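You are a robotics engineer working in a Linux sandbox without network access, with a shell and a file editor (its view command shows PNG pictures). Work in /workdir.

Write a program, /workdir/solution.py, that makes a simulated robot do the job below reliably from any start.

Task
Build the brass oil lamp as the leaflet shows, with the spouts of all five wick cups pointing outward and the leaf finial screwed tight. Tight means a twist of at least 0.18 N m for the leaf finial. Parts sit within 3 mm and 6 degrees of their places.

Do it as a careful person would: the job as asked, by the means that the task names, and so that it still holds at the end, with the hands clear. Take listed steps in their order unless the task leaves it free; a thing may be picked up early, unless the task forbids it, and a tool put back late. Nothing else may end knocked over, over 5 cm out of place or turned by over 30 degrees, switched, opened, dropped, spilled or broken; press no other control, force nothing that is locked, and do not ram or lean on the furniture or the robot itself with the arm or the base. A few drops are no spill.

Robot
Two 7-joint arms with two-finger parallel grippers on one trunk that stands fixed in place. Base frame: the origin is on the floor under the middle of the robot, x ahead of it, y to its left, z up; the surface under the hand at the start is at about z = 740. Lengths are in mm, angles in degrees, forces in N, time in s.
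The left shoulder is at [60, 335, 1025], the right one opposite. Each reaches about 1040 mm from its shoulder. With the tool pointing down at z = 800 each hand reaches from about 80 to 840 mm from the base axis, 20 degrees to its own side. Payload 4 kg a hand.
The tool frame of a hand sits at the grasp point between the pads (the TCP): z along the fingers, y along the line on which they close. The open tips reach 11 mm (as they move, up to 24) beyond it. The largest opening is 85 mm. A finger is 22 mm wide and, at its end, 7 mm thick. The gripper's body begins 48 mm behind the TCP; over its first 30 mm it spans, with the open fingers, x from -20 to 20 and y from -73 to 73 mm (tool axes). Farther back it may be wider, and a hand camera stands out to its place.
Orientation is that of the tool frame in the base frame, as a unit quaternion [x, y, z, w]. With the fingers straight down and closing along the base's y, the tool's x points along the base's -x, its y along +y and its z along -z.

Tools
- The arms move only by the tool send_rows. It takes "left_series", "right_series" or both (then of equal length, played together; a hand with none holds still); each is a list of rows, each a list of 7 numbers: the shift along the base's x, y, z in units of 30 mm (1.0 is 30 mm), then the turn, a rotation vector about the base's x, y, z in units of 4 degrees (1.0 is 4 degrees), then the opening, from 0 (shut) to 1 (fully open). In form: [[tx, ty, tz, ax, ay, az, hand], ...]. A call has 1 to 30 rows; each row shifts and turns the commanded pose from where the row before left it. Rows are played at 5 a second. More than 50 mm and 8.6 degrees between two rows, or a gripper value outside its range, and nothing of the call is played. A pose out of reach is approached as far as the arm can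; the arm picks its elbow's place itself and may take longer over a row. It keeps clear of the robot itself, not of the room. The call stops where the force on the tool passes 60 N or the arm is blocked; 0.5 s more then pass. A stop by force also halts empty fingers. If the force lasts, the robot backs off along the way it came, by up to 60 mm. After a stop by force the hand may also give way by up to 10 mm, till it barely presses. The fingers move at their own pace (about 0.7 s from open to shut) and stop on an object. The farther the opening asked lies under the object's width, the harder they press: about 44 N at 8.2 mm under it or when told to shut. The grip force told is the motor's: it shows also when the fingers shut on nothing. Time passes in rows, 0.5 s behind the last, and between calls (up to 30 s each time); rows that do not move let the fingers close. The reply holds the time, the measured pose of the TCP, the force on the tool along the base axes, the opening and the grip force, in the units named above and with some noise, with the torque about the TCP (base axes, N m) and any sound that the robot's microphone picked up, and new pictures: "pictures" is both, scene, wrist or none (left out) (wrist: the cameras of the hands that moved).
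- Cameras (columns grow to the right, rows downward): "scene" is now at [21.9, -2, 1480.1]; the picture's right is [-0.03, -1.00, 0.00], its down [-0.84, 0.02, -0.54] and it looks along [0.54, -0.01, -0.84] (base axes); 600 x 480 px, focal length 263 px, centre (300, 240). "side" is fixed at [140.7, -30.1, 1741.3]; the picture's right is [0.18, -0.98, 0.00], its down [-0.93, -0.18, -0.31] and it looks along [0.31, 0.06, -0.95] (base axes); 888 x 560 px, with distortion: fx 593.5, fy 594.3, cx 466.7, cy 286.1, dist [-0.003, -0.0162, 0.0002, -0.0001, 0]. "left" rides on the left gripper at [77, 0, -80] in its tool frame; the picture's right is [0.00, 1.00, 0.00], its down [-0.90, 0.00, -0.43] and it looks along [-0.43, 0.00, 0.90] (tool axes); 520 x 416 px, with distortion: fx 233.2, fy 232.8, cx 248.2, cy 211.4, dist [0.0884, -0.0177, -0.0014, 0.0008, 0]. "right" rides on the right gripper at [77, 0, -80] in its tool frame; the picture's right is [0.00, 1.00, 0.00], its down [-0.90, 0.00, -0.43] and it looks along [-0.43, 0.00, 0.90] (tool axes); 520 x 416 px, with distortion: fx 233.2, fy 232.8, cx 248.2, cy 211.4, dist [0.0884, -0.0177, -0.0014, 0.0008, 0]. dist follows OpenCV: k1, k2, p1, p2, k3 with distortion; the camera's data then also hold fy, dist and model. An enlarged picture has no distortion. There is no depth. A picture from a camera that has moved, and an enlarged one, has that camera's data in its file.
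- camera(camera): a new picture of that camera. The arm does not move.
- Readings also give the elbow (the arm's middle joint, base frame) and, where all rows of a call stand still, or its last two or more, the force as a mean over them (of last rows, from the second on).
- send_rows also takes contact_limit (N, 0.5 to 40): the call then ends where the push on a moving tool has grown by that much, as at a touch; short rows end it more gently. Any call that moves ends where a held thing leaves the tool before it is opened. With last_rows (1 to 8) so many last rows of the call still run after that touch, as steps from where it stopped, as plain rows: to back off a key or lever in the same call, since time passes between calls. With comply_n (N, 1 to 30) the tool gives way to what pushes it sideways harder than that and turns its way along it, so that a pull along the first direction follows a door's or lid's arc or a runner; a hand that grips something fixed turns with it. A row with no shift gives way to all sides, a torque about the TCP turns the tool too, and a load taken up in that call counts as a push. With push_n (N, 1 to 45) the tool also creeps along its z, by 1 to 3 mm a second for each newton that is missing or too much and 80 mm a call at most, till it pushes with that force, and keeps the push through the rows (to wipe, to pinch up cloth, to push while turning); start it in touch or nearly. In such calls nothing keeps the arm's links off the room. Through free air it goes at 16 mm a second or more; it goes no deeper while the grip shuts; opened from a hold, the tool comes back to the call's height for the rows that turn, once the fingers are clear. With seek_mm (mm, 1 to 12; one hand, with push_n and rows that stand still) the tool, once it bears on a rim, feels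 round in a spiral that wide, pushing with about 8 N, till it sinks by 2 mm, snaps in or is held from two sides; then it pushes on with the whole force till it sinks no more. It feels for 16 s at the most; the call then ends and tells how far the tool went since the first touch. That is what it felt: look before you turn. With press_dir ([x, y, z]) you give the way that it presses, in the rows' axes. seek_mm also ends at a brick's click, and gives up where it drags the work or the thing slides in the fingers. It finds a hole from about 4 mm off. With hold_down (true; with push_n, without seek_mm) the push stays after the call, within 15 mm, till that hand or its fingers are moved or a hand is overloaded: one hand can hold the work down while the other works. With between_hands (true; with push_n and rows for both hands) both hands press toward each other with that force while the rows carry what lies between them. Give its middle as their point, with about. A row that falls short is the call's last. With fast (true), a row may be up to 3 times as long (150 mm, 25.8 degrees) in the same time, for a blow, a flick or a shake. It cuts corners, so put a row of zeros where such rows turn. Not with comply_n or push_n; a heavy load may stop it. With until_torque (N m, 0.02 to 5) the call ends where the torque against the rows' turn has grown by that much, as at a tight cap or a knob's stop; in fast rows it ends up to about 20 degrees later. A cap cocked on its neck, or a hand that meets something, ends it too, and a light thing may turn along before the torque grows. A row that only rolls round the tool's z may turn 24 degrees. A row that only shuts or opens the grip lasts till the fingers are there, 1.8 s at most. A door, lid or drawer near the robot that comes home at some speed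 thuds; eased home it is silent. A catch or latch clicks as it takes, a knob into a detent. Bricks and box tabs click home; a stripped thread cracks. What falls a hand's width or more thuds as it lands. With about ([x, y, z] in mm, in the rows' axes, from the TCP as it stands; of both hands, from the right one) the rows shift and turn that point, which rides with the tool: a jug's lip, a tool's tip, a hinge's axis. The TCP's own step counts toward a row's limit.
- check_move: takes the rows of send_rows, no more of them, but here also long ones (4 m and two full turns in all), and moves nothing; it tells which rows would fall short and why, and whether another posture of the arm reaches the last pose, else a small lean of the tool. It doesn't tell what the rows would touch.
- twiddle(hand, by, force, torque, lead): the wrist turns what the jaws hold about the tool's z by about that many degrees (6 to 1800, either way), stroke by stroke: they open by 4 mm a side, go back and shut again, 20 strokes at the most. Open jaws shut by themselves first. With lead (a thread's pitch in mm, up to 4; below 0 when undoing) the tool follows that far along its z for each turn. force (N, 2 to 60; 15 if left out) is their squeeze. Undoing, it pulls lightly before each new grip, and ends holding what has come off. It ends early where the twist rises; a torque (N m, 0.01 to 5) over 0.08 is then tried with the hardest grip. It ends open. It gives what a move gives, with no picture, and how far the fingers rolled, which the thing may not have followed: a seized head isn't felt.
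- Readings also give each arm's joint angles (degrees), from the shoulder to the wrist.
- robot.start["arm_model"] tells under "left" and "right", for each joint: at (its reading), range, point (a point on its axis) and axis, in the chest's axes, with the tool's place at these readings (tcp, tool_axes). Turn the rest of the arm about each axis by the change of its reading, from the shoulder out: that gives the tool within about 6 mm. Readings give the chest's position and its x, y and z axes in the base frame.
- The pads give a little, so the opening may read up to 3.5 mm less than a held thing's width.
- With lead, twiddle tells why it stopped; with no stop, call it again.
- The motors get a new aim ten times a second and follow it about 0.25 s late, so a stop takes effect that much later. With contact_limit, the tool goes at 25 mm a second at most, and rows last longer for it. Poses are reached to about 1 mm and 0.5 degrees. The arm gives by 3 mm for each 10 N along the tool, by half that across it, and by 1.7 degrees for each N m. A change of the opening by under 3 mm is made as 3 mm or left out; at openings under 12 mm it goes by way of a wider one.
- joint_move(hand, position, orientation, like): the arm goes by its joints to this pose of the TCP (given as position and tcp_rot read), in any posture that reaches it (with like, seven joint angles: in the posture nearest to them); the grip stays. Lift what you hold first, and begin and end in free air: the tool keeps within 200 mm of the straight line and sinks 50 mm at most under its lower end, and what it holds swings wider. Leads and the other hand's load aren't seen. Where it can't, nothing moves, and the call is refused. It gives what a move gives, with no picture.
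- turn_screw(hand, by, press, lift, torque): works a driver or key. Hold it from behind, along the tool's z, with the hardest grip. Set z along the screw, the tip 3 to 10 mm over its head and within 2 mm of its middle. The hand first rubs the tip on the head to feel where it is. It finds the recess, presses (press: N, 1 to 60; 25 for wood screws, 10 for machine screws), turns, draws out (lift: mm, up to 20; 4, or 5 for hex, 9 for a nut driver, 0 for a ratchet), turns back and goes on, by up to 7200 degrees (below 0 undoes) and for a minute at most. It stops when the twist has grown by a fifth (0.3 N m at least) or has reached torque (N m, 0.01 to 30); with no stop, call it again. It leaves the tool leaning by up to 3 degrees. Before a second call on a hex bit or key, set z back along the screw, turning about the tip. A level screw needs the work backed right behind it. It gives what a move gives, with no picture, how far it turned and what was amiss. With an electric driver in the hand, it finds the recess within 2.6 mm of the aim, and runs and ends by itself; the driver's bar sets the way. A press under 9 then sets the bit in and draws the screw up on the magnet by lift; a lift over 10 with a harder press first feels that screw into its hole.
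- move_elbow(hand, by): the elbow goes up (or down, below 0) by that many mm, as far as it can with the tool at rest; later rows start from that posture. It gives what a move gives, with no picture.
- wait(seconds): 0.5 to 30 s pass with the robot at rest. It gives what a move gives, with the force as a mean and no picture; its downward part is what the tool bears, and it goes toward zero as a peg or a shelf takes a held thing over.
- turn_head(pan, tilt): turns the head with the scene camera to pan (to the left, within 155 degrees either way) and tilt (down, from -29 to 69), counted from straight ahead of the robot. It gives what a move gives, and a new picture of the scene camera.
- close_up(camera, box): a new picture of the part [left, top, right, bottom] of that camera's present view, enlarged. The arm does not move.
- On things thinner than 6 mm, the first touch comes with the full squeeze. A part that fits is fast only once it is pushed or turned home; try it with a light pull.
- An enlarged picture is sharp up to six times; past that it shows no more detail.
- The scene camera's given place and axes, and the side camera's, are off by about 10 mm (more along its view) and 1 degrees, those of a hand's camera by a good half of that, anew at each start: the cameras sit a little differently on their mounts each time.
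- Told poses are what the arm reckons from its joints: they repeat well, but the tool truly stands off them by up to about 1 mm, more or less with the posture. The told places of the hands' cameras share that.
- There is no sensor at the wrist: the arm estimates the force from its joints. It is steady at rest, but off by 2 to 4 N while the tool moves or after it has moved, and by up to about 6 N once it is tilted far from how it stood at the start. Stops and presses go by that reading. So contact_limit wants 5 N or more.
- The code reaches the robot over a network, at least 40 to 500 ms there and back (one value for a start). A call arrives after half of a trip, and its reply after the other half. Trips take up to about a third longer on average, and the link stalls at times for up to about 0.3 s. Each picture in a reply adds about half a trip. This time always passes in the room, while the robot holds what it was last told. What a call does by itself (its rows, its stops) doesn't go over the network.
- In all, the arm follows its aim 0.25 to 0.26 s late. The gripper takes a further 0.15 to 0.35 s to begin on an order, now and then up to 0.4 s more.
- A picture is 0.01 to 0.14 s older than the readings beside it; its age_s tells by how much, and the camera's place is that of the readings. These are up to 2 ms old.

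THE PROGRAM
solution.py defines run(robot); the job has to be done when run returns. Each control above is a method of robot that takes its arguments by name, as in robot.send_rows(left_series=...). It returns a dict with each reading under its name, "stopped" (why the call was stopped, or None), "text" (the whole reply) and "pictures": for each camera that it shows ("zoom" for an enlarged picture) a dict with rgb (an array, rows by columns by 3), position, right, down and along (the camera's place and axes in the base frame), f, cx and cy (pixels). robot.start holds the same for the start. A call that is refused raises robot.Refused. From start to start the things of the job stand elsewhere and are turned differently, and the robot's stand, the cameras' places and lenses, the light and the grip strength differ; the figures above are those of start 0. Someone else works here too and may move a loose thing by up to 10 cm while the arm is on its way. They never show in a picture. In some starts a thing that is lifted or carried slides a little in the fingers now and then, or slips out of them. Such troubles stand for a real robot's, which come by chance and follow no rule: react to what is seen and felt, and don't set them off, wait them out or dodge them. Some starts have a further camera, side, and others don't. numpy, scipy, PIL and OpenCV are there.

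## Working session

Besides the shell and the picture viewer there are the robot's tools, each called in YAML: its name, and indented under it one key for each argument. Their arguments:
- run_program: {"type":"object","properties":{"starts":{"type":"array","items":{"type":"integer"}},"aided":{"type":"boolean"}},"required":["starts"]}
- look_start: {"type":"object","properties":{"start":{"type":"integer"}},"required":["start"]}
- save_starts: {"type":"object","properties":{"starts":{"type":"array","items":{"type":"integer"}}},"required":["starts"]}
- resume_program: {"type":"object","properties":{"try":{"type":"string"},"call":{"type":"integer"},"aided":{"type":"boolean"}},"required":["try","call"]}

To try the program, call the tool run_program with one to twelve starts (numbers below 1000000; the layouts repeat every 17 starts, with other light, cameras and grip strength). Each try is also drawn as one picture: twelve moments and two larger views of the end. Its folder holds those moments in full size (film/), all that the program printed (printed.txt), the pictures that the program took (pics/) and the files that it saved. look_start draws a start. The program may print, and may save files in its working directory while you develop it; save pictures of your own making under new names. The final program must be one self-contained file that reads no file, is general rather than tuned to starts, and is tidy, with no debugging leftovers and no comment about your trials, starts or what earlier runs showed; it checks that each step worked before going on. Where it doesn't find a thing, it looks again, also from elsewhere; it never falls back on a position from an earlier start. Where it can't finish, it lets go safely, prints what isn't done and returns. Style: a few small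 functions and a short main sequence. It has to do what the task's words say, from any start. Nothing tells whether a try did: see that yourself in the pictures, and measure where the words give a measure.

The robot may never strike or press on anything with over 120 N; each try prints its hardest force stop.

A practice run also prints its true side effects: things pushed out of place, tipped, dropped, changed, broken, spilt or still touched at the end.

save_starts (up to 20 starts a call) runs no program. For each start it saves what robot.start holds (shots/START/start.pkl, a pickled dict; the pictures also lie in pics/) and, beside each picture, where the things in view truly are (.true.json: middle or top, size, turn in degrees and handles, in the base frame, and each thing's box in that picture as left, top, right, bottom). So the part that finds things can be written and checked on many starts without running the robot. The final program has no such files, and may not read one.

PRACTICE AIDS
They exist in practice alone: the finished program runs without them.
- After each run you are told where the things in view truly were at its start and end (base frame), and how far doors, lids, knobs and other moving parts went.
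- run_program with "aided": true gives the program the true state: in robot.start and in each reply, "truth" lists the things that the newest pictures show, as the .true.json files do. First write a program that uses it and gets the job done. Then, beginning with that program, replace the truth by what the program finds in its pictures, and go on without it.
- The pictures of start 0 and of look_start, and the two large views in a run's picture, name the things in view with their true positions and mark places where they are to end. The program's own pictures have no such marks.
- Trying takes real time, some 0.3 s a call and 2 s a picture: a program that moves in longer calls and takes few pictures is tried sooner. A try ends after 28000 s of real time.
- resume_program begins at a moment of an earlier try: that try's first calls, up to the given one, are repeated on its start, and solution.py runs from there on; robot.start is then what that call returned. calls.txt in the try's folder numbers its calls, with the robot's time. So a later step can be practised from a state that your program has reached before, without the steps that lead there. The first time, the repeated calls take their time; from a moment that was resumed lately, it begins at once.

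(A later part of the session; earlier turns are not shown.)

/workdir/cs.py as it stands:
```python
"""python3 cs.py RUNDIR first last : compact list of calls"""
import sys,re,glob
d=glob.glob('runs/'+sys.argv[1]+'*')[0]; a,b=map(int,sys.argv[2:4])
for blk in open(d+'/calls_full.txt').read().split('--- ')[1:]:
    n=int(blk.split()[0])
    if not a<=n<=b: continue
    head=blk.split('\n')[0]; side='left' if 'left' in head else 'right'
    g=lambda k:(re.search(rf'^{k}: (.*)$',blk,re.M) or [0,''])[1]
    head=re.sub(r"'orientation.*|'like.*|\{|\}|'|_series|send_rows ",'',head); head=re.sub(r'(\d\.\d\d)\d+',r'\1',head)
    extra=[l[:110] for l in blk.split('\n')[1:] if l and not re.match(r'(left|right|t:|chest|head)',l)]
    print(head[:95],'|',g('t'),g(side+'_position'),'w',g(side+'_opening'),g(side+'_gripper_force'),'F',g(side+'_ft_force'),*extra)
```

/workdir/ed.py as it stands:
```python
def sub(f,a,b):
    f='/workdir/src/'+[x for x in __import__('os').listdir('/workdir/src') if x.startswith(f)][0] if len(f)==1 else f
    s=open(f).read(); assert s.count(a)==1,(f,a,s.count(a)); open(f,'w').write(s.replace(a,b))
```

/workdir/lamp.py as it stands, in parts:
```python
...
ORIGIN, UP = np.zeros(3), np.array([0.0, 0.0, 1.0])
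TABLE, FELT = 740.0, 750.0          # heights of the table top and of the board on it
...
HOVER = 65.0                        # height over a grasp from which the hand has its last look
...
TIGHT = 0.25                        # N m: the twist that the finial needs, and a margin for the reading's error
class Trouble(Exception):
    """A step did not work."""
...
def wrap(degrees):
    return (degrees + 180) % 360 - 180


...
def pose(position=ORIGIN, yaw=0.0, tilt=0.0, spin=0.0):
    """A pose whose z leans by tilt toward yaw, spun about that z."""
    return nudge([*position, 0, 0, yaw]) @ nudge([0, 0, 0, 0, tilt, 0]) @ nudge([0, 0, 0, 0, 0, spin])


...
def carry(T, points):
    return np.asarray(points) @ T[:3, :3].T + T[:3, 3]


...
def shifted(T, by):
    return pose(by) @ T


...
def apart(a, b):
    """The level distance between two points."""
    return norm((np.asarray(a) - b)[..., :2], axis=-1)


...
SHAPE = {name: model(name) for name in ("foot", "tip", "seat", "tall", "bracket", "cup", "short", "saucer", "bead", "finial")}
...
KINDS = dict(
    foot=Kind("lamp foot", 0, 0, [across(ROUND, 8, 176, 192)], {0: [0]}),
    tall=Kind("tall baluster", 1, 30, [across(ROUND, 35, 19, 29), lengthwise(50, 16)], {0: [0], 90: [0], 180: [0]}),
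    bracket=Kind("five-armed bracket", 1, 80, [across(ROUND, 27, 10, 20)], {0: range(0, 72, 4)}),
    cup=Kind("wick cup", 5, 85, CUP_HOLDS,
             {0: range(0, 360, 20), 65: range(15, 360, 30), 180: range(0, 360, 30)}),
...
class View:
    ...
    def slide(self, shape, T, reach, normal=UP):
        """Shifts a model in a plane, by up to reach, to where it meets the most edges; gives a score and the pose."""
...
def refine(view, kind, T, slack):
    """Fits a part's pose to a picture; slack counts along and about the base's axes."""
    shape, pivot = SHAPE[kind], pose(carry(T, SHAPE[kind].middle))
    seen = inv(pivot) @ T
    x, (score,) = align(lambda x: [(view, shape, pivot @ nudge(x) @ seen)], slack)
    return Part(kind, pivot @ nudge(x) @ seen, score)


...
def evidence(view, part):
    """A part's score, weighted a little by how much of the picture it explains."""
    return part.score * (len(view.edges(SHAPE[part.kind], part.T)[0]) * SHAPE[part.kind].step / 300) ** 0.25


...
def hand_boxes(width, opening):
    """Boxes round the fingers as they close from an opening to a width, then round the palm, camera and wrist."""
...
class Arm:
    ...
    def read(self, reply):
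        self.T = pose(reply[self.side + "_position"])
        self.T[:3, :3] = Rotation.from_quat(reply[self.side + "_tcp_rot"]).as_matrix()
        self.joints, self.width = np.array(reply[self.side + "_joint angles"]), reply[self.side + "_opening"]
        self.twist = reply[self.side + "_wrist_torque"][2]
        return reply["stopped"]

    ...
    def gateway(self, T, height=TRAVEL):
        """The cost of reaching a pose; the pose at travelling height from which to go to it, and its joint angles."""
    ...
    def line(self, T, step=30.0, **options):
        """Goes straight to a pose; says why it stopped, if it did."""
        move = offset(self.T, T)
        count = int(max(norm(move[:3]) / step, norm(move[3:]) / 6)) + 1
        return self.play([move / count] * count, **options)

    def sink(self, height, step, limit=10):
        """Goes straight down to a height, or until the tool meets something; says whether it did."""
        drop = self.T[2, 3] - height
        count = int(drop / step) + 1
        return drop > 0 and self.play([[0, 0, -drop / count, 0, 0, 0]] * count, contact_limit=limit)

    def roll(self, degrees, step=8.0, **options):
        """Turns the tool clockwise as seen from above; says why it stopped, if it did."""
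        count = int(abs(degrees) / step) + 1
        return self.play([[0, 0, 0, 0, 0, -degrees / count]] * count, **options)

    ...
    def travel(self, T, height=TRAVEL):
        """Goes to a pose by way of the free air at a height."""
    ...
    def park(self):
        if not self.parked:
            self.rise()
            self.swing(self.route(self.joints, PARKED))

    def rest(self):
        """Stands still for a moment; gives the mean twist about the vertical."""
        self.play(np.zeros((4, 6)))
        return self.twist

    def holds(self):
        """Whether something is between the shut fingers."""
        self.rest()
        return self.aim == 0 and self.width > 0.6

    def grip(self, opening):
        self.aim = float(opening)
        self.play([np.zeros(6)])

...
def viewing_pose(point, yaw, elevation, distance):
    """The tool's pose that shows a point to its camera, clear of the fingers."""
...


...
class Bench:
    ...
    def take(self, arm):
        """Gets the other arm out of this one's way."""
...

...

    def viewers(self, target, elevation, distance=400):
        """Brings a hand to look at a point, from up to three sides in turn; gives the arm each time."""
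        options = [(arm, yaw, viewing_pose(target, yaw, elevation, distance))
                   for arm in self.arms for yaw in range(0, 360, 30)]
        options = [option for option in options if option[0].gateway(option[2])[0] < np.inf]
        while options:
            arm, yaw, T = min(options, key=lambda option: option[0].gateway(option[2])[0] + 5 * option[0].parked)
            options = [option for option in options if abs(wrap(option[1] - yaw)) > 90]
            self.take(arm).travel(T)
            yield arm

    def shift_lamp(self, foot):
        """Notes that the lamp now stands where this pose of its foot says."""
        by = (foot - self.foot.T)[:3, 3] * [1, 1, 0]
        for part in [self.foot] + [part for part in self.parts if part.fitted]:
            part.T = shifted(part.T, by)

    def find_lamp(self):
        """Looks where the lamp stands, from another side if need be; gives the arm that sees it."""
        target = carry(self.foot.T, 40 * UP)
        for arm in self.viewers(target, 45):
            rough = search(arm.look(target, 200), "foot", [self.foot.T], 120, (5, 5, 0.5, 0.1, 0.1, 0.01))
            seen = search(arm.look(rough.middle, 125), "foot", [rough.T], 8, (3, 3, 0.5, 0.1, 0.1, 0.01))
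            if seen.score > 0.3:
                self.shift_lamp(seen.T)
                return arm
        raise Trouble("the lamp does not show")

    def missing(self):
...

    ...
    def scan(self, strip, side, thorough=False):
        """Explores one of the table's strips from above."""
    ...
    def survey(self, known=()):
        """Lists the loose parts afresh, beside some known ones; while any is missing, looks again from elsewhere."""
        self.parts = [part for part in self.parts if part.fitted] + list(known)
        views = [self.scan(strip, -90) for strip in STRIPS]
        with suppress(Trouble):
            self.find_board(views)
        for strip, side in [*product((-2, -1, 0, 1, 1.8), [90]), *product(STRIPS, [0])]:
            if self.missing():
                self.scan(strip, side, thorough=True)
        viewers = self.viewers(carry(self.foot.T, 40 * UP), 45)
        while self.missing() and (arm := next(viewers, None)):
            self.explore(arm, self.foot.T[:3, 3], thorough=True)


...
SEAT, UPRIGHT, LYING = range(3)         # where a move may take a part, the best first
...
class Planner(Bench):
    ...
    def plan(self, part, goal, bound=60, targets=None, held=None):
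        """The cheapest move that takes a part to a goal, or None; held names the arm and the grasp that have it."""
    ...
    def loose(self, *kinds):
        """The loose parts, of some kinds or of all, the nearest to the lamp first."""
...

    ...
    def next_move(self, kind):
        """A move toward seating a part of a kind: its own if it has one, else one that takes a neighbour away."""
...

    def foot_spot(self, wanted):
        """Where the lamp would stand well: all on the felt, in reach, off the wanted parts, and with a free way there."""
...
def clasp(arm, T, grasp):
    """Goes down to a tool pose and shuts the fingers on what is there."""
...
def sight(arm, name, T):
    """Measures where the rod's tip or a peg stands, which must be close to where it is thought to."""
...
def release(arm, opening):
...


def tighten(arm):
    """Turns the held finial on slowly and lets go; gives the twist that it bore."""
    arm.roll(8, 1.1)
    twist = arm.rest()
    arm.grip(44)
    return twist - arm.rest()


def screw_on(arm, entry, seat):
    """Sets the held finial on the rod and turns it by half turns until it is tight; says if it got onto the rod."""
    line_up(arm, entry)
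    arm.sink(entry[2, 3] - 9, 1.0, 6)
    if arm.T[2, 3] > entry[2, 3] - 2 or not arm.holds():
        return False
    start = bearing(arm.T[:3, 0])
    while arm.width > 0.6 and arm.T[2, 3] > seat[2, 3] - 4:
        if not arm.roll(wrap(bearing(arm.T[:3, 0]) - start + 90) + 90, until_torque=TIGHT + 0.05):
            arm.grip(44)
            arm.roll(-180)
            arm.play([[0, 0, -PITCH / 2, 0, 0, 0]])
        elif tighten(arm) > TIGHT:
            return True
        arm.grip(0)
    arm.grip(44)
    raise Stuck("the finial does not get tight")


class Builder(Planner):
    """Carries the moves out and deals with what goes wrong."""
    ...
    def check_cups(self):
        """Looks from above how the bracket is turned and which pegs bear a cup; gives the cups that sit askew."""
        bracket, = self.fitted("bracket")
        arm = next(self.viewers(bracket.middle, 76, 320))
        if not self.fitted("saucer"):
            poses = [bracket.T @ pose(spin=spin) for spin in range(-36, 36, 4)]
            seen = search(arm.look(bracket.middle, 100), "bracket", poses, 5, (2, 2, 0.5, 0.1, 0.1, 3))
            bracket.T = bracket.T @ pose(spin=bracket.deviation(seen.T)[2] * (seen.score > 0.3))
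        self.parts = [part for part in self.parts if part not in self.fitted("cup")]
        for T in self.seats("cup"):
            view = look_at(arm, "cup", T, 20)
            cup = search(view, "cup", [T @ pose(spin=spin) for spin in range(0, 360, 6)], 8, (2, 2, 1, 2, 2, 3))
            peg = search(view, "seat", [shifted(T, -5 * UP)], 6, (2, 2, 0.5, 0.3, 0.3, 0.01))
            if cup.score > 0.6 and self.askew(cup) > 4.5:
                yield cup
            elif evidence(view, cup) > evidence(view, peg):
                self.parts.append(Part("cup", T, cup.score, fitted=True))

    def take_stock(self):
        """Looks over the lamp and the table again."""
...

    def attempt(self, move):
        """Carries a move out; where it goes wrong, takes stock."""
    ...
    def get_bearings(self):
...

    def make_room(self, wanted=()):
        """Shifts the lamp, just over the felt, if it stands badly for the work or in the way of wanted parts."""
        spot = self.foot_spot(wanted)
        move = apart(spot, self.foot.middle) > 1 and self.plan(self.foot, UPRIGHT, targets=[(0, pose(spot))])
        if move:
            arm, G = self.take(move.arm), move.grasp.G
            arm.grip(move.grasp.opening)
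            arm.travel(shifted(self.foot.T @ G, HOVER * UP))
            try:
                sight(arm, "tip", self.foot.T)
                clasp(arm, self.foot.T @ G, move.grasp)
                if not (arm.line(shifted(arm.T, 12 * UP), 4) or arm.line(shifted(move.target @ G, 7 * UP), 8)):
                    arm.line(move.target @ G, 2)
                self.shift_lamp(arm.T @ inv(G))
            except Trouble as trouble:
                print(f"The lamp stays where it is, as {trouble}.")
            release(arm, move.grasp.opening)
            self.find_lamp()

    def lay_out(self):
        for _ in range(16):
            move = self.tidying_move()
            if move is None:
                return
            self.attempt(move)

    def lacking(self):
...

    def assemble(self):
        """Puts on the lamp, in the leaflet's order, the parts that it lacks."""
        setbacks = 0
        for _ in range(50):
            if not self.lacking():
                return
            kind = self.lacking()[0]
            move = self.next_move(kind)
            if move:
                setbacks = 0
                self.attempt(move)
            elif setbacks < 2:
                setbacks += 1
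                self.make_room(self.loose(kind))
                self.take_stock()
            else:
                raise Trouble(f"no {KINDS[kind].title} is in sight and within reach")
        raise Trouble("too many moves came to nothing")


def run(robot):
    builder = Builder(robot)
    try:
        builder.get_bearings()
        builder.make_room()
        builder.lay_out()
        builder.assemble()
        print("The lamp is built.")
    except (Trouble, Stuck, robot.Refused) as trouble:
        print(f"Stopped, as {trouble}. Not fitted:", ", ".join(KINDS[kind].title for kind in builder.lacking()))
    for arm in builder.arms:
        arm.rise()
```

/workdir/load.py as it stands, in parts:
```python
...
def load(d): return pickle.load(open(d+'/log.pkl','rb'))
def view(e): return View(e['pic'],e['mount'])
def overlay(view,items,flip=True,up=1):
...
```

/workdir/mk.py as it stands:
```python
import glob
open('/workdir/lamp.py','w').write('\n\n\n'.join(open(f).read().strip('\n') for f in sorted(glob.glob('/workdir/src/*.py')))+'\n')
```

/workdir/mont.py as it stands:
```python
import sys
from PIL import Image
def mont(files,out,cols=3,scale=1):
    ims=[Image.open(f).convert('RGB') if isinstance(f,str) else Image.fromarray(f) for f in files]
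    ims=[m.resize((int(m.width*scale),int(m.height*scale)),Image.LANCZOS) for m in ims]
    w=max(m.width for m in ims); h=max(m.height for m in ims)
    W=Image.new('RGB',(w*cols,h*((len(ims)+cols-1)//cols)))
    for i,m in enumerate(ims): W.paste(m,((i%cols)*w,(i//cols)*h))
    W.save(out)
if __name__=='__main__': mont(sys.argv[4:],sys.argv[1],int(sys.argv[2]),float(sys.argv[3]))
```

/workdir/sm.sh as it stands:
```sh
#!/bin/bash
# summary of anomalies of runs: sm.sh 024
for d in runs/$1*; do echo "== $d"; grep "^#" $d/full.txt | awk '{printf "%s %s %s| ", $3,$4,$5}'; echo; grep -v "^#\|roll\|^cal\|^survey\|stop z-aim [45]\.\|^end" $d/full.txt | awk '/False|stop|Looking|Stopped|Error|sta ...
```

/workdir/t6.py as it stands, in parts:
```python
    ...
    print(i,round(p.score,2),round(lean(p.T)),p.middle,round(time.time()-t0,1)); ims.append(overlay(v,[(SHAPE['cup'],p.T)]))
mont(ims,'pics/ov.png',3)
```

```bash
cd /workdir; ./sm.sh 024
```

```text
== runs/024_start59
finial/103 rU(-70,33) c29| cup/66 rU(9,-57) c11| cup/65 lU(2,-63) c16| tall/0 lS(33,33) c8| bracket/1 lS(33,33) c11| cup/1 lS(-1,-0) c4| cup/1 lS(11,12) c5| cup/0 rS(-12,-12) c6| cup/1 rS(-13,-12) c5| cup/2 lU(2,-0) c6| cup/0 lU(0,-0) c5| cup/0 lU(0,-0) c4| cup/0 lU(0,-0) c5| 
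 loc[45] False cup 0.68 l65.5 err[2.  2.6 3.8] t65 y-62.0
Looking again, as the wick cup slipped out of the fingers.
RuntimeError: generator raised StopIteration
== runs/024_start61
cup/65 lU(1,-63) c22| cup/65 lU(1,-63) c20| cup/64 rU(-4,-68) c32| cup/64 rU(-3,-63) c28| finial/87 rU(-42,45) c34| short/92 lL(10,10) c16| short/92 rU(29,-63) c21| tall/0 rS(33,33) c8| bracket/1 lS(33,33) c12| cup/0 lS(-0,-0) c1| cup/0 lS(-0,-0) c1| cup/0 lS(-12,-12) c3| cup/6 lS(-6,-12) c3| cup/0 lS(-0,-0) c1| cup/0 rU(-0,-0) c4| cup/65 rU(40,-24) c7| cup/64 rU(3,-57) c18| cup/0 lS(-0,-0) c3| cup/0 lS(0,-0) c2| short/1 lS(32,33) c6| saucer/0 lS(0,-0) c2| bead/0 lS(0,-0) c13| finial/1 lS(-1,-0) c3| 
 loc[38] False cup 0.65 l65.5 err[ 2.8 -4.1  2.9] t65 y-120.0
 loc[42] False cup 0.56 l64.4 err[-2.6 -4.5  0.5] t65 y143.0
 loc[48] False finial 0.55 l0.0 err[0.2 1.  0.3] t0 y-174.0
 loc[75] False cup 0.77 l0.0 err[-0.1 -7.3 -0.1] t0 y166.0
Looking again, as the wick cup slipped out of the fingers.
 loc[110] False cup 0.68 l64.0 err[-5.5  0.7  1.2] t65 y63.0
 insp[117] False 0.83 d[0. 0. 0.] l0.5 yaw-6.2
 screwed True 0.3 j[  24.    31.1   -0.8   76.5    0.7   72.2 -119.5]
== runs/024_start62
cup/65 rU(-7,57) c33| cup/65 rL(17,15) c17| cup/1 rU(0,-0) c5| finial/101 rL(-1,-10) c5| finial/101 rU(33,-68) c23| cup/64 rU(40,-24) c8| cup/63 rU(2,-57) c20| tall/90 lL(0,-0) c11| tall/90 lU(-57,33) c14| cup/61 lU(-8,-68) c18| cup/61 rU(4,-57) c17| tall/0 rS(33,33) c8| bracket/0 lS(33,33) c15| cup/0 lS(0,-0) c3| cup/0 lS(0,-0) c2| cup/0 lS(0,-0) c1| cup/2 lS(-2,-0) c1| cup/0 lS(-0,-0) c1| cup/1 lS(-12,-12) c17| cup/1 lU(25,24) c8| cup/0 lS(-0,-0) c1| short/1 lS(32,33) c6| saucer/0 lS(-0,-0) c4| bead/0 lS(-0,-0) c14| finial/0 lS(-0,-0) c2| 
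Looking again, as the fingers shut to 50 mm on a width of 42 mm.
 loc[73] False cup 0.70 l64.5 err[4.4 2.8 1.8] t65 y-49.0
 loc[74] False cup 0.84 l0.0 err[ 0.2 12.2  0.4] t0 y-113.0
 loc[77] False finial 0.82 l100.6 err[ 0.7  1.5 -1. ] t101 y26.0
 loc[80] False finial 0.51 l0.0 err[-0.3 -1.1 -0.5] t0 y-113.0
 loc[81] False cup 0.82 l63.5 err[5.  1.3 1. ] t65 y-49.0
 loc[91] False cup 0.66 l61.2 err[ 2.  -1.4 -3.7] t62 y-105.0
 loc[103] False cup 0.83 l0.0 err[ 4.3 -0.9  0.5] t0 y-112.0
Looking again, as the wick cup slipped out of the fingers.
 screwed True 0.1 j[  39.6   11.7   -1.6  105.9    1.7   62.9 -123.2]
== runs/024_start63
short/1 lU(-1,-0) c5| finial/103 lL(1,-10) c8| finial/99 rU(-66,33) c33| tall/0 rS(33,33) c8| bracket/0 lS(33,33) c12| cup/0 lS(-0,-0) c2| cup/4 rS(4,-0) c3| cup/1 lS(-12,-12) c5| cup/1 rS(13,12) c5| cup/2 rS(-2,-0) c1| short/0 rS(33,33) c7| short/1 rS(33,33) c6| saucer/0 rS(0,-0) c5| bead/0 lS(-0,-0) c9| finial/0 lS(0,-0) c3| 
 loc[48] False finial 0.56 l0.0 err[-0.5 -0.2 -0.6] t0 y38.0
Looking again, as the short baluster is no longer where it was.
 screwed True -1.8 j[ 10.5  35.  -38.3  78.2  21.2  73.2  18.1]
== runs/024_start64
cup/64 rU(1,-63) c29| cup/53 rU(-19,33) c10| cup/55 rU(21,-33) c10| cup/47 rU(23,-24) c9| finial/102 rL(0,0) c24| finial/99 rU(-66,33) c30| cup/65 rU(28,-33) c21| tall/0 rS(33,33) c8| bracket/0 lS(33,33) c13| cup/0 lS(-0,-0) c1| cup/0 lS(0,-0) c1| cup/1 rS(13,12) c6| cup/1 lS(-1,-0) c7| cup/36 lS(-29,-0) c28| cup/0 rS(0,-0) c2| short/0 rS(-33,-33) c8| saucer/1 rS(0,-0) c2| bead/4 rS(-22,-24) c22| finial/1 rS(-1,-0) c2| 
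Looking again, as the fingers shut to 40 mm on a width of 51 mm.
Looking again, as the wick cup is no longer where it was.
 loc[105] False cup 0.76 l47.4 err[ 0.6 -7.   3.6] t34 y-171.0
 loc[106] False cup 0.81 l36.4 err[ 0.4 -5.3  2.2] t34 y-171.0
 loc[112] False finial 0.65 l2.5 err[-1.2  1.2  0.5] t0 y-11.0
Looking again, as the fingers shut to 9 mm on a width of 42 mm.
 screwed True 0.7 j[ 42.2  44.4   3.2  51.7  -2.1  84.  126.4]
== runs/024_start65
cup/65 rL(-28,-25) c24| cup/65 rU(32,-33) c18| finial/88 rL(8,12) c21| finial/96 rL(-6,-2) c12| finial/101 rU(33,-68) c33| tall/0 lS(33,33) c9| bracket/7 lS(26,33) c16| cup/1 lS(0,-0) c1| cup/1 lS(-0,-0) c1| cup/0 rS(-0,-0) c3| cup/0 rS(-12,-12) c7| cup/1 lS(1,-0) c4| short/1 lS(-32,-33) c6| saucer/18 lS(-1,12) c8| bead/1 lS(1,-0) c13| finial/1 lS(-1,-0) c3| 
 loc[40] False cup 0.71 l65.2 err[-5.1  1.5  3.4] t65 y37.0
 loc[49] False finial 0.78 l101.2 err[-1.9 -0.8 -0.3] t101 y-178.0
 screwed True -1.2 j[  22.2   33.3   -1.    72.6    0.9   74.  -113.6]
== runs/024_start66
short/92 rL(10,10) c7| short/92 rU(29,-63) c12| cup/65 rL(16,16) c13| cup/65 rU(19,-45) c9| cup/65 rU(8,-57) c10| finial/103 rL(1,-10) c10| finial/102 lU(39,-63) c27| tall/0 lS(33,33) c7| bracket/0 lS(33,33) c10| bracket/0 lS(33,33) c13| cup/2 lS(2,-0) c2| cup/1 lS(-0,-0) c3| cup/7 rS(-7,-0) c4| cup/0 lS(24,24) c8| cup/0 lU(-33,-33) c7| cup/0 lS(0,-0) c5| short/1 lS(33,33) c6| saucer/0 lS(-0,-0) c3| bead/0 lS(0,-0) c13| finial/0 lS(0,-0) c7| 
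 loc[39] False cup 0.78 l64.9 err[-5.3 -4.2  4.1] t65 y146.0
 loc[40] False cup 0.73 l65.0 err[-4.  -1.6  4.1] t65 y146.0
 loc[46] False finial 0.81 l102.5 err[ 0.6 -0.3  1.2] t102 y147.0
Looking again, as the fingers shut to 30 mm on a width of 27 mm.
 screwed True 0.9 j[  37.4   36.3    1.8   67.    -1.4   76.4 -113.9]
== runs/024_start67
bead/0 lU(-0,-0) c5| cup/66 lL(3,3) c13| cup/62 rU(27,-33) c12| cup/65 rU(32,-33) c11| short/92 rL(10,10) c9| short/92 rU(24,-68) c13| finial/103 rL(13,2) c14| finial/99 rL(3,-0) c9| finial/102 lU(35,-68) c32| tall/0 lS(33,33) c8| bracket/0 lS(33,33) c14| cup/1 lS(-1,-0) c1| cup/1 lS(13,12) c5| cup/0 lS(-0,-0) c1| cup/2 lS(-2,-0) c2| cup/4 rS(-2,-0) c18| cup/0 rS(0,-0) c15| short/0 rS(-33,-33) c7| saucer/0 rS(0,-0) c5| bead/0 lS(0,-0) c12| bead/1 lS(12,12) c15| finial/0 lS(0,-0) c2| 
 loc[41] False cup 0.49 l62.0 err[1.6 1.8 1.8] t66 y57.0
 loc[42] False cup 0.82 l65.4 err[-1.9  2.4 -3.3] t66 y57.0
 loc[60] False finial 0.61 l0.0 err[ 0.   0.  -0.4] t0 y1.0
 loc[85] False cup 0.86 l0.0 err[-4.   0.7  0.7] t0 y71.0
Looking again, as the fingers shut to 0 mm on a width of 27 mm.
 lamp[100] 0.49 [406.2 204.9] err[ 0.2 -0.1  0. ] t0 y8.0
 screwed True 0.2 j[  20.6   12.1    1.2  105.3   -0.2   62.6 -119.6]
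```

```bash
cd /workdir; head -8 runs/024_start59/full.txt | cut -c1-200; python3 cs.py 024_start59 44 66 | grep -v joint_move | cut -c1-230 | tail -12; echo; grep "roll\|tighten" runs/024_start63/full.txt | cut -c1-70; echo; grep -A7 "bracket/0" runs/024_start66/full.txt | cut -c1-140 | head -14
```

```text
cal left 41.4 [-5.3 -0.2  9.9] [699.5  18.4]
cal right 69.3 [ 1.  -0.6 -4.5] [699.2  17.8]
survey 147.4 cup/1:0.81 tal/0:0.76 cup/1:0.87 fin/103:0.74 sho/1:0.85 sau/0:0.83 cup/1:0.84 cup/66:0.71 bra/1:0.64 cup/2:0.80 bea/0:0.76 []
 tip[39] 0.75 d[0.  0.6 0.2]
 lamp[41] 0.80 [653.   39.8] err[-0.  -0.2  0. ] t0 y-161.0
 room [653.   39.8]
#72 t204 finial/103 rU(-70,33) c29 w26g8
 loc[42] True finial 0.69 l103.8 err[-0.5  0.6 -1.5] t102 y3.0
58 right: (1, [0.0, 0.0, 0.0, 0.0, 0.0, 0.0, 0.26]) | 173.5 [598.1, -243.3, 1059.2] w 22.3 0.1 F [-0.8, -0.3, -1.8]
60 right: (1, [-0.01, 0.0, -0.83, 0.03, -0.02, -0.02, 0.26]) | 181.4 [693.5, 18.1, 1009.3] w 22.3 0.0 F [-1.7, -1.0, -0.8]
62 right: (1, [0.02, -0.01, -0.96, -0.06, -0.02, -0.01, 0.26]) | 183.2 [694.3, 17.8, 980.6] w 22.3 0.0 F [-0.4, -0.1, -1.8]
63 right: (9, [0.0, 0.0, -1.17, 0.0, 0.0, 0.0, 2.33]), contact_limit: 10 | 185.7 [694.8, 17.2, 946.5] w 22.3 0.1 F [-0.2, 0.4, -1.8]
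64 right: (1, [0.0, 0.0, 0.0, 0.0, 0.0, 0.0, 0.0]) | 187.0 [694.7, 18.2, 946.3] w 7.6 42.7 F [0.0, 2.7, -2.3]
65 right: (4, [0.0, 0.0, 0.4, 0.0, 0.0, 0.0, 0.0]) | 188.5 [694.6, 17.2, 947.5] w 7.6 43.1 F [-0.5, 0.2, -16.3]
66 right: (17, [-4.02, 2.02, 0.16, 0.12, -0.11, 0.11, 0.0]) | 191.0 [627.3, 51.8, 961.7] w 0.0 31.3 F [0.0, 1.4, -2.8] stopped in row 10 (right hand): the held thing left the tool; the commanded pose is now the measured one

  roll 180 z984.4 tw-0.11 j7 -79 stopped in row 11 (left hand): the to
  roll 8 z984.4 tw-0.22 j7 -72 
  tighten -0.06
  roll 180 z981.2 tw-0.37 j7 -130 stopped in row 4 (left hand): the to
  roll 8 z981.2 tw0.27 j7 -124 
  tighten 0.24
  roll 180 z978.4 tw0.13 j7 11 stopped in row 23 (left hand): the torq
  roll 8 z978.4 tw0.39 j7 17 
  tighten 0.37

#204 t525 bracket/0 lS(33,33) c10 w27g1
 loc[54] True bracket 0.62 l0.0 err[-2.4  3.9  0. ] t0 y21.0
Looking again, as the fingers shut to 30 mm on a width of 27 mm.
 lamp[56] 0.62 [507.2  -3.5] err[0.2 0.5 0. ] t0 y-142.0
survey 630.6 sau/0:0.84 cup/2:0.82 bea/0:0.80 sho/1:0.80 cup/1:0.86 fin/0:0.73 cup/0:0.77 bra/0:0.64 cup/7:0.85 cup/0:0.85 []
 stock ['bracket'] 0 cups
#253 t631 bracket/0 lS(33,33) c13 w27g1
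 loc[84] True bracket 0.63 l0.0 err[-1.1  4.   0.2] t0 y21.0
 hand[85] w25.9 0.71 d[-0.5  0.  -0.1  0.5 -0.   0.7] l0.4 err[ 4.1 -1.4  1.1] t0 y-103.0
 tip[86] 0.63 d[-1.1 -0.3  0. ]
 seated True 0.5 F[-0.5 -0.1  3.1]
 insp[87] True 0.68 d[1.  0.1 0.2] l0.3 
#278 t704 cup/2 lS(2,-0) c2 w42g0
 loc[88] True cup 0.76 l0.0 err[-0.1 -4.2  0.2] t0 y174.0
```

```bash
cd /workdir; head -52 runs/024_start64/full.txt | grep -v "^cal\|lamp\[\|stock" | cut -c1-175; echo; head -14 runs/024_start62/full.txt | tail -11 | cut -c1-175
```

```text
survey 141.9 sau/1:0.84 tal/0:0.78 sho/0:0.75 cup/64:0.61 bea/3:0.62 cup/0:0.86 bra/0:0.58 fin/100:0.74 cup/1:0.86 cup/65:0.70 cup/1:0.88 []
 room [519.8  67.6]
#55 t142 cup/64 rU(1,-63) c29 w51g13
 loc[37] True cup 0.75 l64.6 err[ 3.  -3.2  1.7] t65 y-169.0
Looking again, as the fingers shut to 40 mm on a width of 51 mm.
survey 271.6 sau/1:0.87 tal/0:0.78 sho/0:0.74 cup/53:0.62 bea/2:0.63 cup/0:0.89 bra/0:0.62 fin/102:0.68 cup/1:0.88 cup/65:0.65 cup/1:0.89 []
#105 t272 cup/53 rU(-19,33) c10 w42g0
Looking again, as the wick cup is no longer where it was.
survey 399.1 sau/1:0.88 tal/0:0.79 sho/0:0.72 cup/55:0.60 bea/1:0.64 cup/0:0.89 bra/0:0.62 fin/102:0.66 cup/1:0.88 cup/65:0.69 cup/1:0.89 []
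#150 t399 cup/55 rU(21,-33) c10 w42g0
 loc[105] False cup 0.76 l47.4 err[ 0.6 -7.   3.6] t34 y-171.0
#154 t426 cup/47 rU(23,-24) c9 w42g0
 loc[106] False cup 0.81 l36.4 err[ 0.4 -5.3  2.2] t34 y-171.0
#159 t439 finial/102 rL(0,0) c24 w26g4
 loc[107] True finial 0.74 l101.1 err[-0.2  1.   1.2] t102 y160.0
 hand[108] w26.0 0.75 d[-1.2 -1.   1.1 11.8 -0.1  3. ] l102.1 err[ 0.   3.4 -1.2] t103 y73.0
 down True -0.8 F[-0.2 -0.2 -0.2]
 loc[109] True finial 0.72 l99.0 err[ 0.1  3.  -2.4] t101 y74.0
#179 t483 finial/99 rU(-66,33) c30 w26g8
 loc[110] True finial 0.74 l98.5 err[ 0.2 -0.1 -4.2] t101 y74.0
 hand[111] w25.2 0.78 d[ 1.8 -2.4 -1.5 11.1 -0.5  8.7] l4.5 err[-0.7 -0.8 -0.4] t4 y-3.0
 down True -0.2 F[ 0.7 -0.7  1.1]
 loc[112] False finial 0.65 l2.5 err[-1.2  1.2  0.5] t0 y-11.0
#202 t531 cup/65 rU(28,-33) c21 w42g11
 loc[113] True cup 0.72 l64.8 err[-0.2  0.6 -2. ] t65 y82.0
 hand[114] w41.7 0.93 d[-1.  -2.1 -1.5 -0.4  0.   0.7] l0.2 err[ 0.6  3.9 -0.8] t2 y-1.0
 down True 0.8 F[-1.2  0.5  4.9]
 loc[115] True cup 0.94 l0.0 err[0.9 5.2 0. ] t0 y-1.0
#226 t588 tall/0 rS(33,33) c8 w35g0
 loc[116] True tall 0.81 l0.0 err[ 1.8 -0.4  1.2] t0 y83.0
 hand[117] w34.4 0.81 d[-0.1 -2.7 -0.5  0.2 -0.   0.2] l0.2 err[3.6 0.5 1.1] t0 y143.0
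 tip[118] 0.75 d[ 2.9 -1.2  0.3]
 seated True 0.7 F[-1.9 -1.4  3.6]
 insp[119] True 0.78 d[0.4 0.1 1.1] l0.3 
#255 t657 bracket/0 lS(33,33) c13 w27g1
 loc[120] True bracket 0.62 l0.0 err[2.5 6.3 0.1] t0 y-31.0
 hand[121] w26.3 0.63 d[ 0.3 -0.1 -0.3  0.5  0.   0.8] l0.1 err[3.7 5.5 0.1] t0 y-40.0
 tip[122] 0.74 d[-1.1 -1.5  0.4]
 seated True 0.3 F[-1.4 -0.7  2.8]
 insp[123] True 0.69 d[0.1 1.  0.1] l0.2 
#280 t714 cup/0 lS(-0,-0) c1 w42g0
 loc[124] True cup 0.86 l0.0 err[-0.1  6.2 -0.5] t0 y-1.0
 hand[125] w41.7 0.81 d[ 0.   0.5  0.3 -0.   0.   0.2] l0.0 err[-4.9 -0.5 -0.9] t0 y103.0
 seat[126] 0.73 d[ 0.1  0.3 -0.2]
 seated True -1.4 F[-1.5  0.3  0.6]
  askew 0.2 0.86

 tip[39] 0.74 d[-0.   0.5  0.3]
 lamp[41] 0.77 [335.5  98.6] err[-0.5  0.6  0. ] t0 y24.0
 room [335.5  98.6]
#74 t180 cup/65 rU(-7,57) c33 w42g2
 loc[42] True cup 0.61 l64.8 err[ 1.1 -3.7 -0.6] t65 y156.0
Looking again, as the fingers shut to 50 mm on a width of 42 mm.
 lamp[44] 0.83 [335.5  97.6] err[-0.5 -0.4  0. ] t0 y24.0
survey 270.5 cup/65:0.59 cup/1:0.87 sau/0:0.92 fin/101:0.71 cup/2:0.82 cup/1:0.87 tal/90:0.72 sho/1:0.82 bea/1:0.83 cup/61:0.63 bra/0:0.65 []
 stock ['tall'] 0 cups
#119 t270 cup/65 rL(17,15) c17 w42g2
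 loc[71] True cup 0.69 l64.7 err[ 2.3 -5.   0.2] t65 y157.0
```

```bash
cd /workdir; head -2 runs/024_start64/full.txt; python3 - <<'E'
from load import *
ims=[]
for d,ii in (('024_start62',(42,71,81)),('024_start64',(37,71,105))):
    L=load('runs/'+d)['log']
    for i in ii:
        e=L[i]; v=view(e); v.fingers=e['T'],hand_boxes(max(e['width']-3,4.5),e['width'])[:6]
        f=max(e['fits'],key=lambda f:f[2]); im=overlay(v,[(SHAPE[f[0]],f[1])]); cv2.putText(im,f"{d[-2:]}:{i} {f[0]} {f[2]:.2f}",(5,20),0,.7,(255,255,0),2); ims.append(im)
mont(ims,'pics/ov.png',3)
L=load('runs/024_start64')['log']; print([round(max(f[2] for f in e['fits']),2) for e in L[:7]])
E
```

```text
cal left 33.7 [-1.2 -4.8  4.6] [518.3  66.7]
cal right 60.2 [ -9.7  -2.9 -14.1] [519.8  67.6]Traceback (most recent call last):
  File "<stdin>", line 9, in <module>
ValueError: max() iterable argument is empty
```

View /workdir/pics/ov.png

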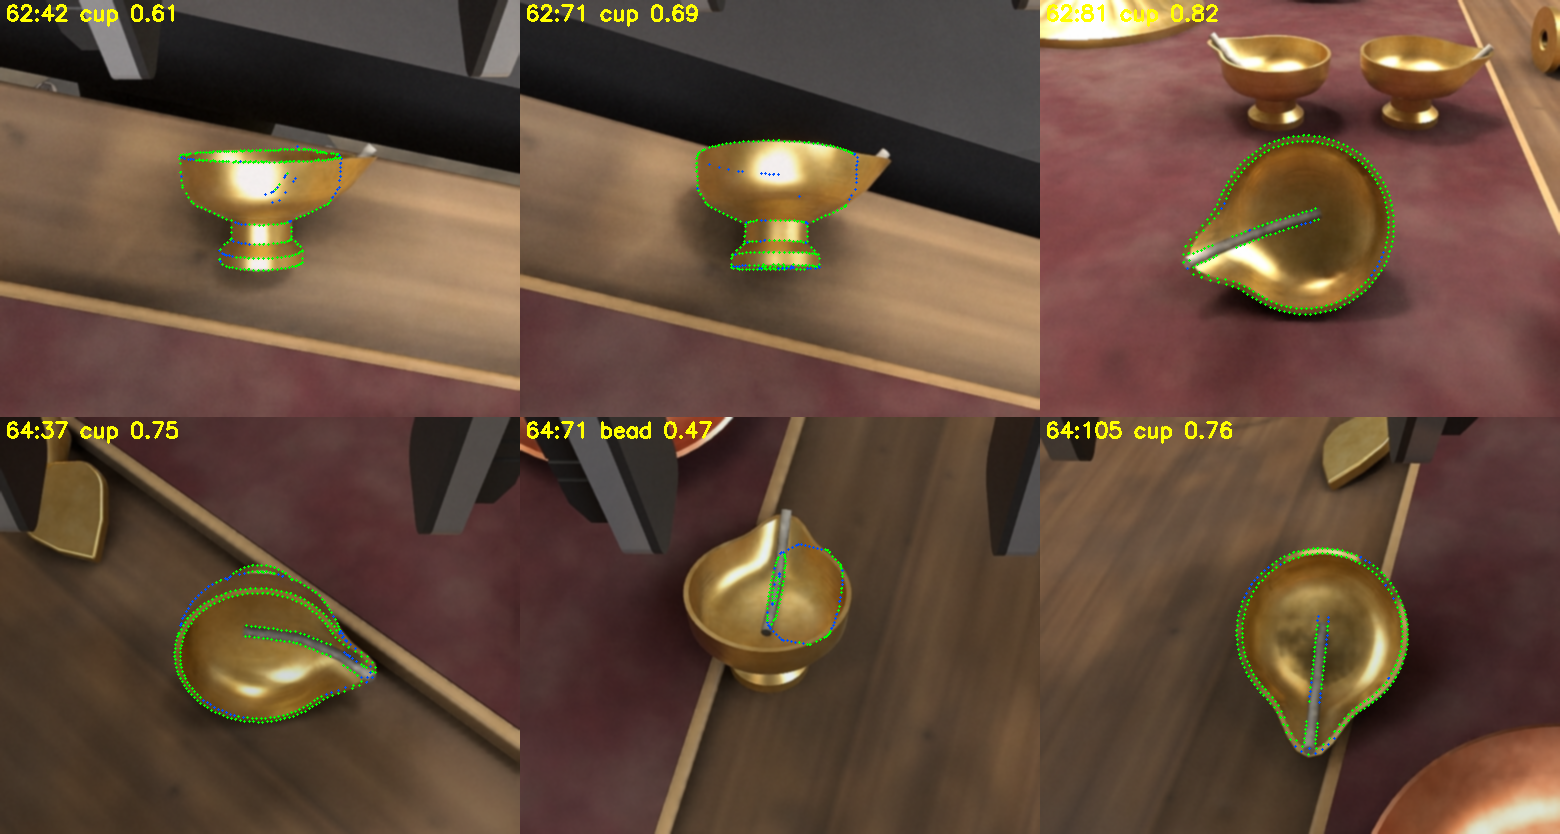

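```bash
cd /workdir; cat > t8.py <<'E'
from load import *
import time
def V(e):
    v=view(e); v.fingers=e['T'],hand_boxes(max(e['width']-3,4.5),e['width'])[:6]; return v
for d,ii in (('024_start62',(42,71)),('024_start67',(41,)),('024_start61',(42,38)),('024_start66',(39,40))):
    L=load('runs/'+d)['log']
    for i in ii:
        e=L[i]; v=V(e); f=max((f for f in e['fits'] if f[0]=='cup'),key=lambda f:f[2]); t=time.time()
        ps=[refine(v,'cup',f[1]@pose(spin=s),(2,2,2,3,3,5)) for s in range(0,360,20)]
        sl=[v.slide(SHAPE['cup'],f[1]@pose(spin=s),3)[0] for s in range(0,360,20)]
        print(d[-2:],i,f'{f[2]:.2f} {time.time()-t:.1f}s\n  ev',' '.join(f'{100*evidence(v,p):.0f}' for p in ps),'\n  sl',' '.join(f'{100*s:.0f}' for s in sl))
E
python3 t8.py
```

```text
62 42 0.61 0.4s
  ev 64 63 57 59 58 52 56 51 53 55 58 61 57 60 63 63 57 62 
  sl 67 66 64 66 61 59 62 60 63 65 61 62 63 64 69 68 63 64
62 71 0.69 0.4s
  ev 68 66 65 65 64 49 49 51 53 53 54 57 58 60 65 65 62 63 
  sl 64 65 65 62 62 56 56 57 56 56 54 59 57 57 61 62 62 63
67 41 0.49 0.4s
  ev 48 39 38 39 38 43 42 43 44 42 39 41 43 45 44 46 41 42 
  sl 53 50 48 48 48 54 53 51 50 51 50 51 48 53 55 53 55 54
61 42 0.56 0.4s
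  ev 61 52 41 41 43 45 41 41 35 35 39 41 44 44 44 45 45 53 
  sl 64 50 45 44 47 50 48 51 46 49 48 47 47 47 44 45 46 51
61 38 0.65 0.4s
  ev 70 59 55 52 52 51 49 47 42 44 45 49 49 49 49 49 54 60 
  sl 66 49 51 49 48 47 50 49 45 50 50 51 49 52 50 51 49 55
66 39 0.78 0.3s
  ev 76 75 67 64 61 65 65 67 61 60 58 55 55 56 73 74 72 75 
  sl 64 61 58 55 52 54 53 57 54 55 55 55 54 55 62 62 63 62
66 40 0.73 0.4s
  ev 77 63 55 54 48 54 55 51 43 38 47 47 51 53 52 51 59 62 
  sl 71 53 48 43 44 44 44 44 42 49 47 46 42 41 40 44 46 55
```

```bash
cd /workdir; cp -r src /tmp/src_024; python3 - <<'E'
from ed import sub
def between(f,a,b,new):
    import glob
    p=glob.glob(f'src/{f}_*.py')[0]; s=open(p).read(); i=s.index(a); j=s.index(b,i) if b else len(s)
    open(p,'w').write(s[:i]+new+s[j:])
between('e','    def viewers(self','    def shift_lamp','''    def viewers(self, target, elevations=(45, 57), distance=400):
        """Brings a hand to look at a point, from up to three sides in turn; gives the arm each time."""
        def cost(option):
            arm, yaw, elevation = option
            reach = arm.gateway(viewing_pose(target, yaw, elevation, distance))[0]
            return reach + 5 * arm.parked + 2 * abs(elevation - elevations[0])

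        options = [option for option in product(self.arms, range(0, 360, 30), elevations) if cost(option) < np.inf]
        if not options:
            raise Trouble("the lamp stands out of reach")
        while options:
            arm, yaw, elevation = min(options, key=cost)
            options = [option for option in options if abs(wrap(option[1] - yaw)) > 90]
            self.take(arm).travel(viewing_pose(target, yaw, elevation, distance))
            yield arm

''')
sub('e','for arm in self.viewers(target, 45):','for arm in self.viewers(target):')
sub('e','self.viewers(carry(self.foot.T, 40 * UP), 45)','self.viewers(carry(self.foot.T, 40 * UP))')
sub('e','''            if self.missing():
                self.scan(strip, side, thorough=True)
''','''            if self.missing():
                with suppress(Trouble):
                    self.scan(strip, side, thorough=True)
''')
sub('g','self.viewers(bracket.middle, 76, 320)','self.viewers(bracket.middle, (76, 64, 52), 320)')
between('g','def tighten(arm):','def screw_on','''def tighten(arm):
    """Turns the held finial on slowly, farther while it bears too small a twist, and lets go; says if it is tight."""
    for degrees in (8, 14, 20):
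        arm.grip(0)
        arm.roll(degrees, 1.1)
        held = arm.rest()
        arm.grip(44)
        twist = held - arm.rest()
        if not TIGHT / 2 < twist <= TIGHT:
            break
    return twist > TIGHT


''')
sub('g','elif tighten(arm) > TIGHT:','elif tighten(arm):')
between('g','    def make_room(self','    def lay_out','''    def slide_lamp(self, move):
        """Takes the lamp by its rod and moves it just over the felt."""
        arm, G = self.take(move.arm), move.grasp.G
        arm.grip(move.grasp.opening)
        arm.travel(shifted(self.foot.T @ G, HOVER * UP))
        with suppress(Trouble):
            sight(arm, "tip", self.foot.T)
            clasp(arm, self.foot.T @ G, move.grasp)
            if not (arm.line(shifted(arm.T, 12 * UP), 4) or arm.line(shifted(move.target @ G, 7 * UP), 8)):
                arm.line(move.target @ G, 2)
            self.shift_lamp(arm.T @ inv(G))
        release(arm, move.grasp.opening)

    def make_room(self, wanted=()):
        """Moves the lamp if it stands badly for the work or in the way of wanted parts."""
        for _ in range(4):
            spot = self.foot_spot(wanted)
            move = apart(spot, self.foot.middle) > 1 and self.plan(self.foot, UPRIGHT, targets=[(0, pose(spot))])
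            if not move:
                return
            self.slide_lamp(move)
            self.find_lamp()

''')
between('g','    def assemble(self):',None,'''    def assemble(self):
        """Puts on the lamp, in the leaflet's order, the parts that it lacks."""
        most, setbacks = 0, 0
        while self.lacking():
            kind = self.lacking()[0]
            move = self.next_move(kind)
            if move:
                self.attempt(move)
            count = sum(part.fitted for part in self.parts)
            most, setbacks = (count, 0) if count > most else (most, setbacks + (1 if move else 4))
            if setbacks > 14:
                raise Trouble(f"no {KINDS[kind].title} could be {'fitted' if move else 'found and reached'}")
            if not move or setbacks % 4 == 3:
                self.make_room(self.loose(kind))
                self.take_stock()

    def withdraw(self):
        """Sets down whatever a hand still holds, and takes both hands away."""
        for arm in self.arms:
            if arm.holds():
                arm.sink(TABLE + 25, 2, 8)
                release(arm, min(arm.width + 16, 85))
            with suppress(Trouble):
                arm.park()


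def run(robot):
    builder = Builder(robot)
    try:
        builder.get_bearings()
        builder.make_room()
        builder.lay_out()
        builder.assemble()
        print("The lamp is built.")
    except Exception as error:
        print(f"Stopped, as {error}. Not fitted:", ", ".join(KINDS[kind].title for kind in builder.lacking()))
    builder.withdraw()
''')
E
python3 mk.py; awk 'length>120' lamp.py | wc -l; awk 'length>120{print NR": "$0}' lamp.py
```

```text
27
155:             points, sides = carry(place, self._spaced(b - half * UP, b + half * UP)), np.cross(unit(np.diff([a, b, c], axis=0)), UP)
184:                 found.append((self.wick + side * 1.4 * unit(np.cross(run, eye - self.wick)), run, unit(eye - self.wick)))
187:         cells = np.int32(2 * (point + 0.9 * outward + steps * unit(eye - point) + [self.radius + 2, self.radius + 2, 2]))
205:     saucer=BORE + [(28, 0), (35.6, 3.8), (42, 12.9), (40.7, 13.6), (34.6, 5), (27.5, 1.4), (12, 1.4), (12, 26), (4.5, 26)],
228: SHAPE = {name: model(name) for name in ("foot", "tip", "seat", "tall", "bracket", "cup", "short", "saucer", "bead", "finial")}
389:         column, row = (np.clip(np.int32(at[::thin, i, None] / 2 + 0.5) + steps, 0, maps.shape[2 - i] - 1) for i in (0, 1))
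391:         support = maps.ravel()[((layer[:, None] * maps.shape[1] + row) * maps.shape[2])[:, :, None] + column[:, None]].mean(0)
421:     return x, [np.mean(np.bincount(s, fit, 4) / np.maximum(np.bincount(s, minlength=4), 4)) for s, fit in zip(sectors, fits)]
484: TILTS = [0] + [sign * tilt for tilt in (12, 24, 33, 45, 57, 63, 68, 80, 90, 102, 114, 124, 135, 147) for sign in (1, -1)]
522:         for tilt, aside, depth in product(TILTS if hold.width > 6 else [0], (0, -3.5, 3.5, -7, 7), (2, 3.5, 5, 7, 9, 12)):
666:                 stopped = self.swing([(self.joints + joints) / 2, joints], halvings - 1) if halvings else "it found no way"
768:         centre, size, angle = cv2.minAreaRect(largest_patch((red > 1.25 * green) & (green - blue < 0.3 * (red - green)), 1e5))
886:             if part.score > 0.42 and not crowded and sum(other.kind == part.kind for other in kept) < KINDS[part.kind].count:
912:         arm, T, _ = min(options, key=lambda o: o[0].gateway(o[1])[0] + apart(o[0].shoulder, centre) / 30 + abs(o[2]) / 4)
982:             clear[clear] = ((points[..., 2] > self.floor(points, 2) + 0.9) & (points[..., 1] < self.arms[0].wall + 90)).all(1)
1022:         room = np.minimum(apart(grid[:, None], others).min(1), apart(grid, self.foot.middle) - 110) - SHAPE[part.kind].radius
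1047:             return [(cost + lift, pose(spot + lift * UP, yaw)) for cost, spot in self.spots(part) for lift in (0, 3, 6) for yaw in ROUND]
1054:                 found += [(cost + later, T @ pose(spin=spin)) for spin in ({"cup": [0], "finial": [0, 180]}.get(part.kind, ROUND))]
1108:         near = [part for part in self.loose() if KINDS[part.kind].seat > 80 and apart(part.middle, self.foot.middle) < 135]
1109:         moves = (self.choose([(part, UPRIGHT, 0), (part, LYING, 22 + 40 * part.laid)][:1 + (part in lying)]) for part in dict.fromkeys(near + lying))
1115:         near = [part for part in self.loose() if part.kind != kind and any(apart(part.cloud, w.middle).min() < 90 for w in wanted)]
1120:         """Where the lamp would stand well: all on the felt, in reach, off the wanted parts, and with a free way there."""
1129:         cost = (np.maximum(55 - inside, 0) / 2 + np.maximum(abs(near - 470) - 120, 0) / 3 + np.maximum(far - 660, 0) / 20
1178:     fits = [refine(view, name, shifted(T, [x, y, 0]), (3, 3, 0.5, 0.3, 0.3, 0.01)) for x, y in product((-4, -2, 0, 2, 4), repeat=2)]
1192:     """Lowers the held part over the rod or a peg, given the tool's poses at the entry and the seat; says if it got there."""
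1262:             stood = search(view, seen.kind, [pose([*seen.middle[:2], floor], bearing(seen.T[:3, 0]))], 3, (2, 2, 1, 0.01, 0.01, 2))
1299:                 arrived = (screw_on if part.kind == "finial" else thread_on)(arm, at_entry(part.kind, target) @ G, target @ G)
```

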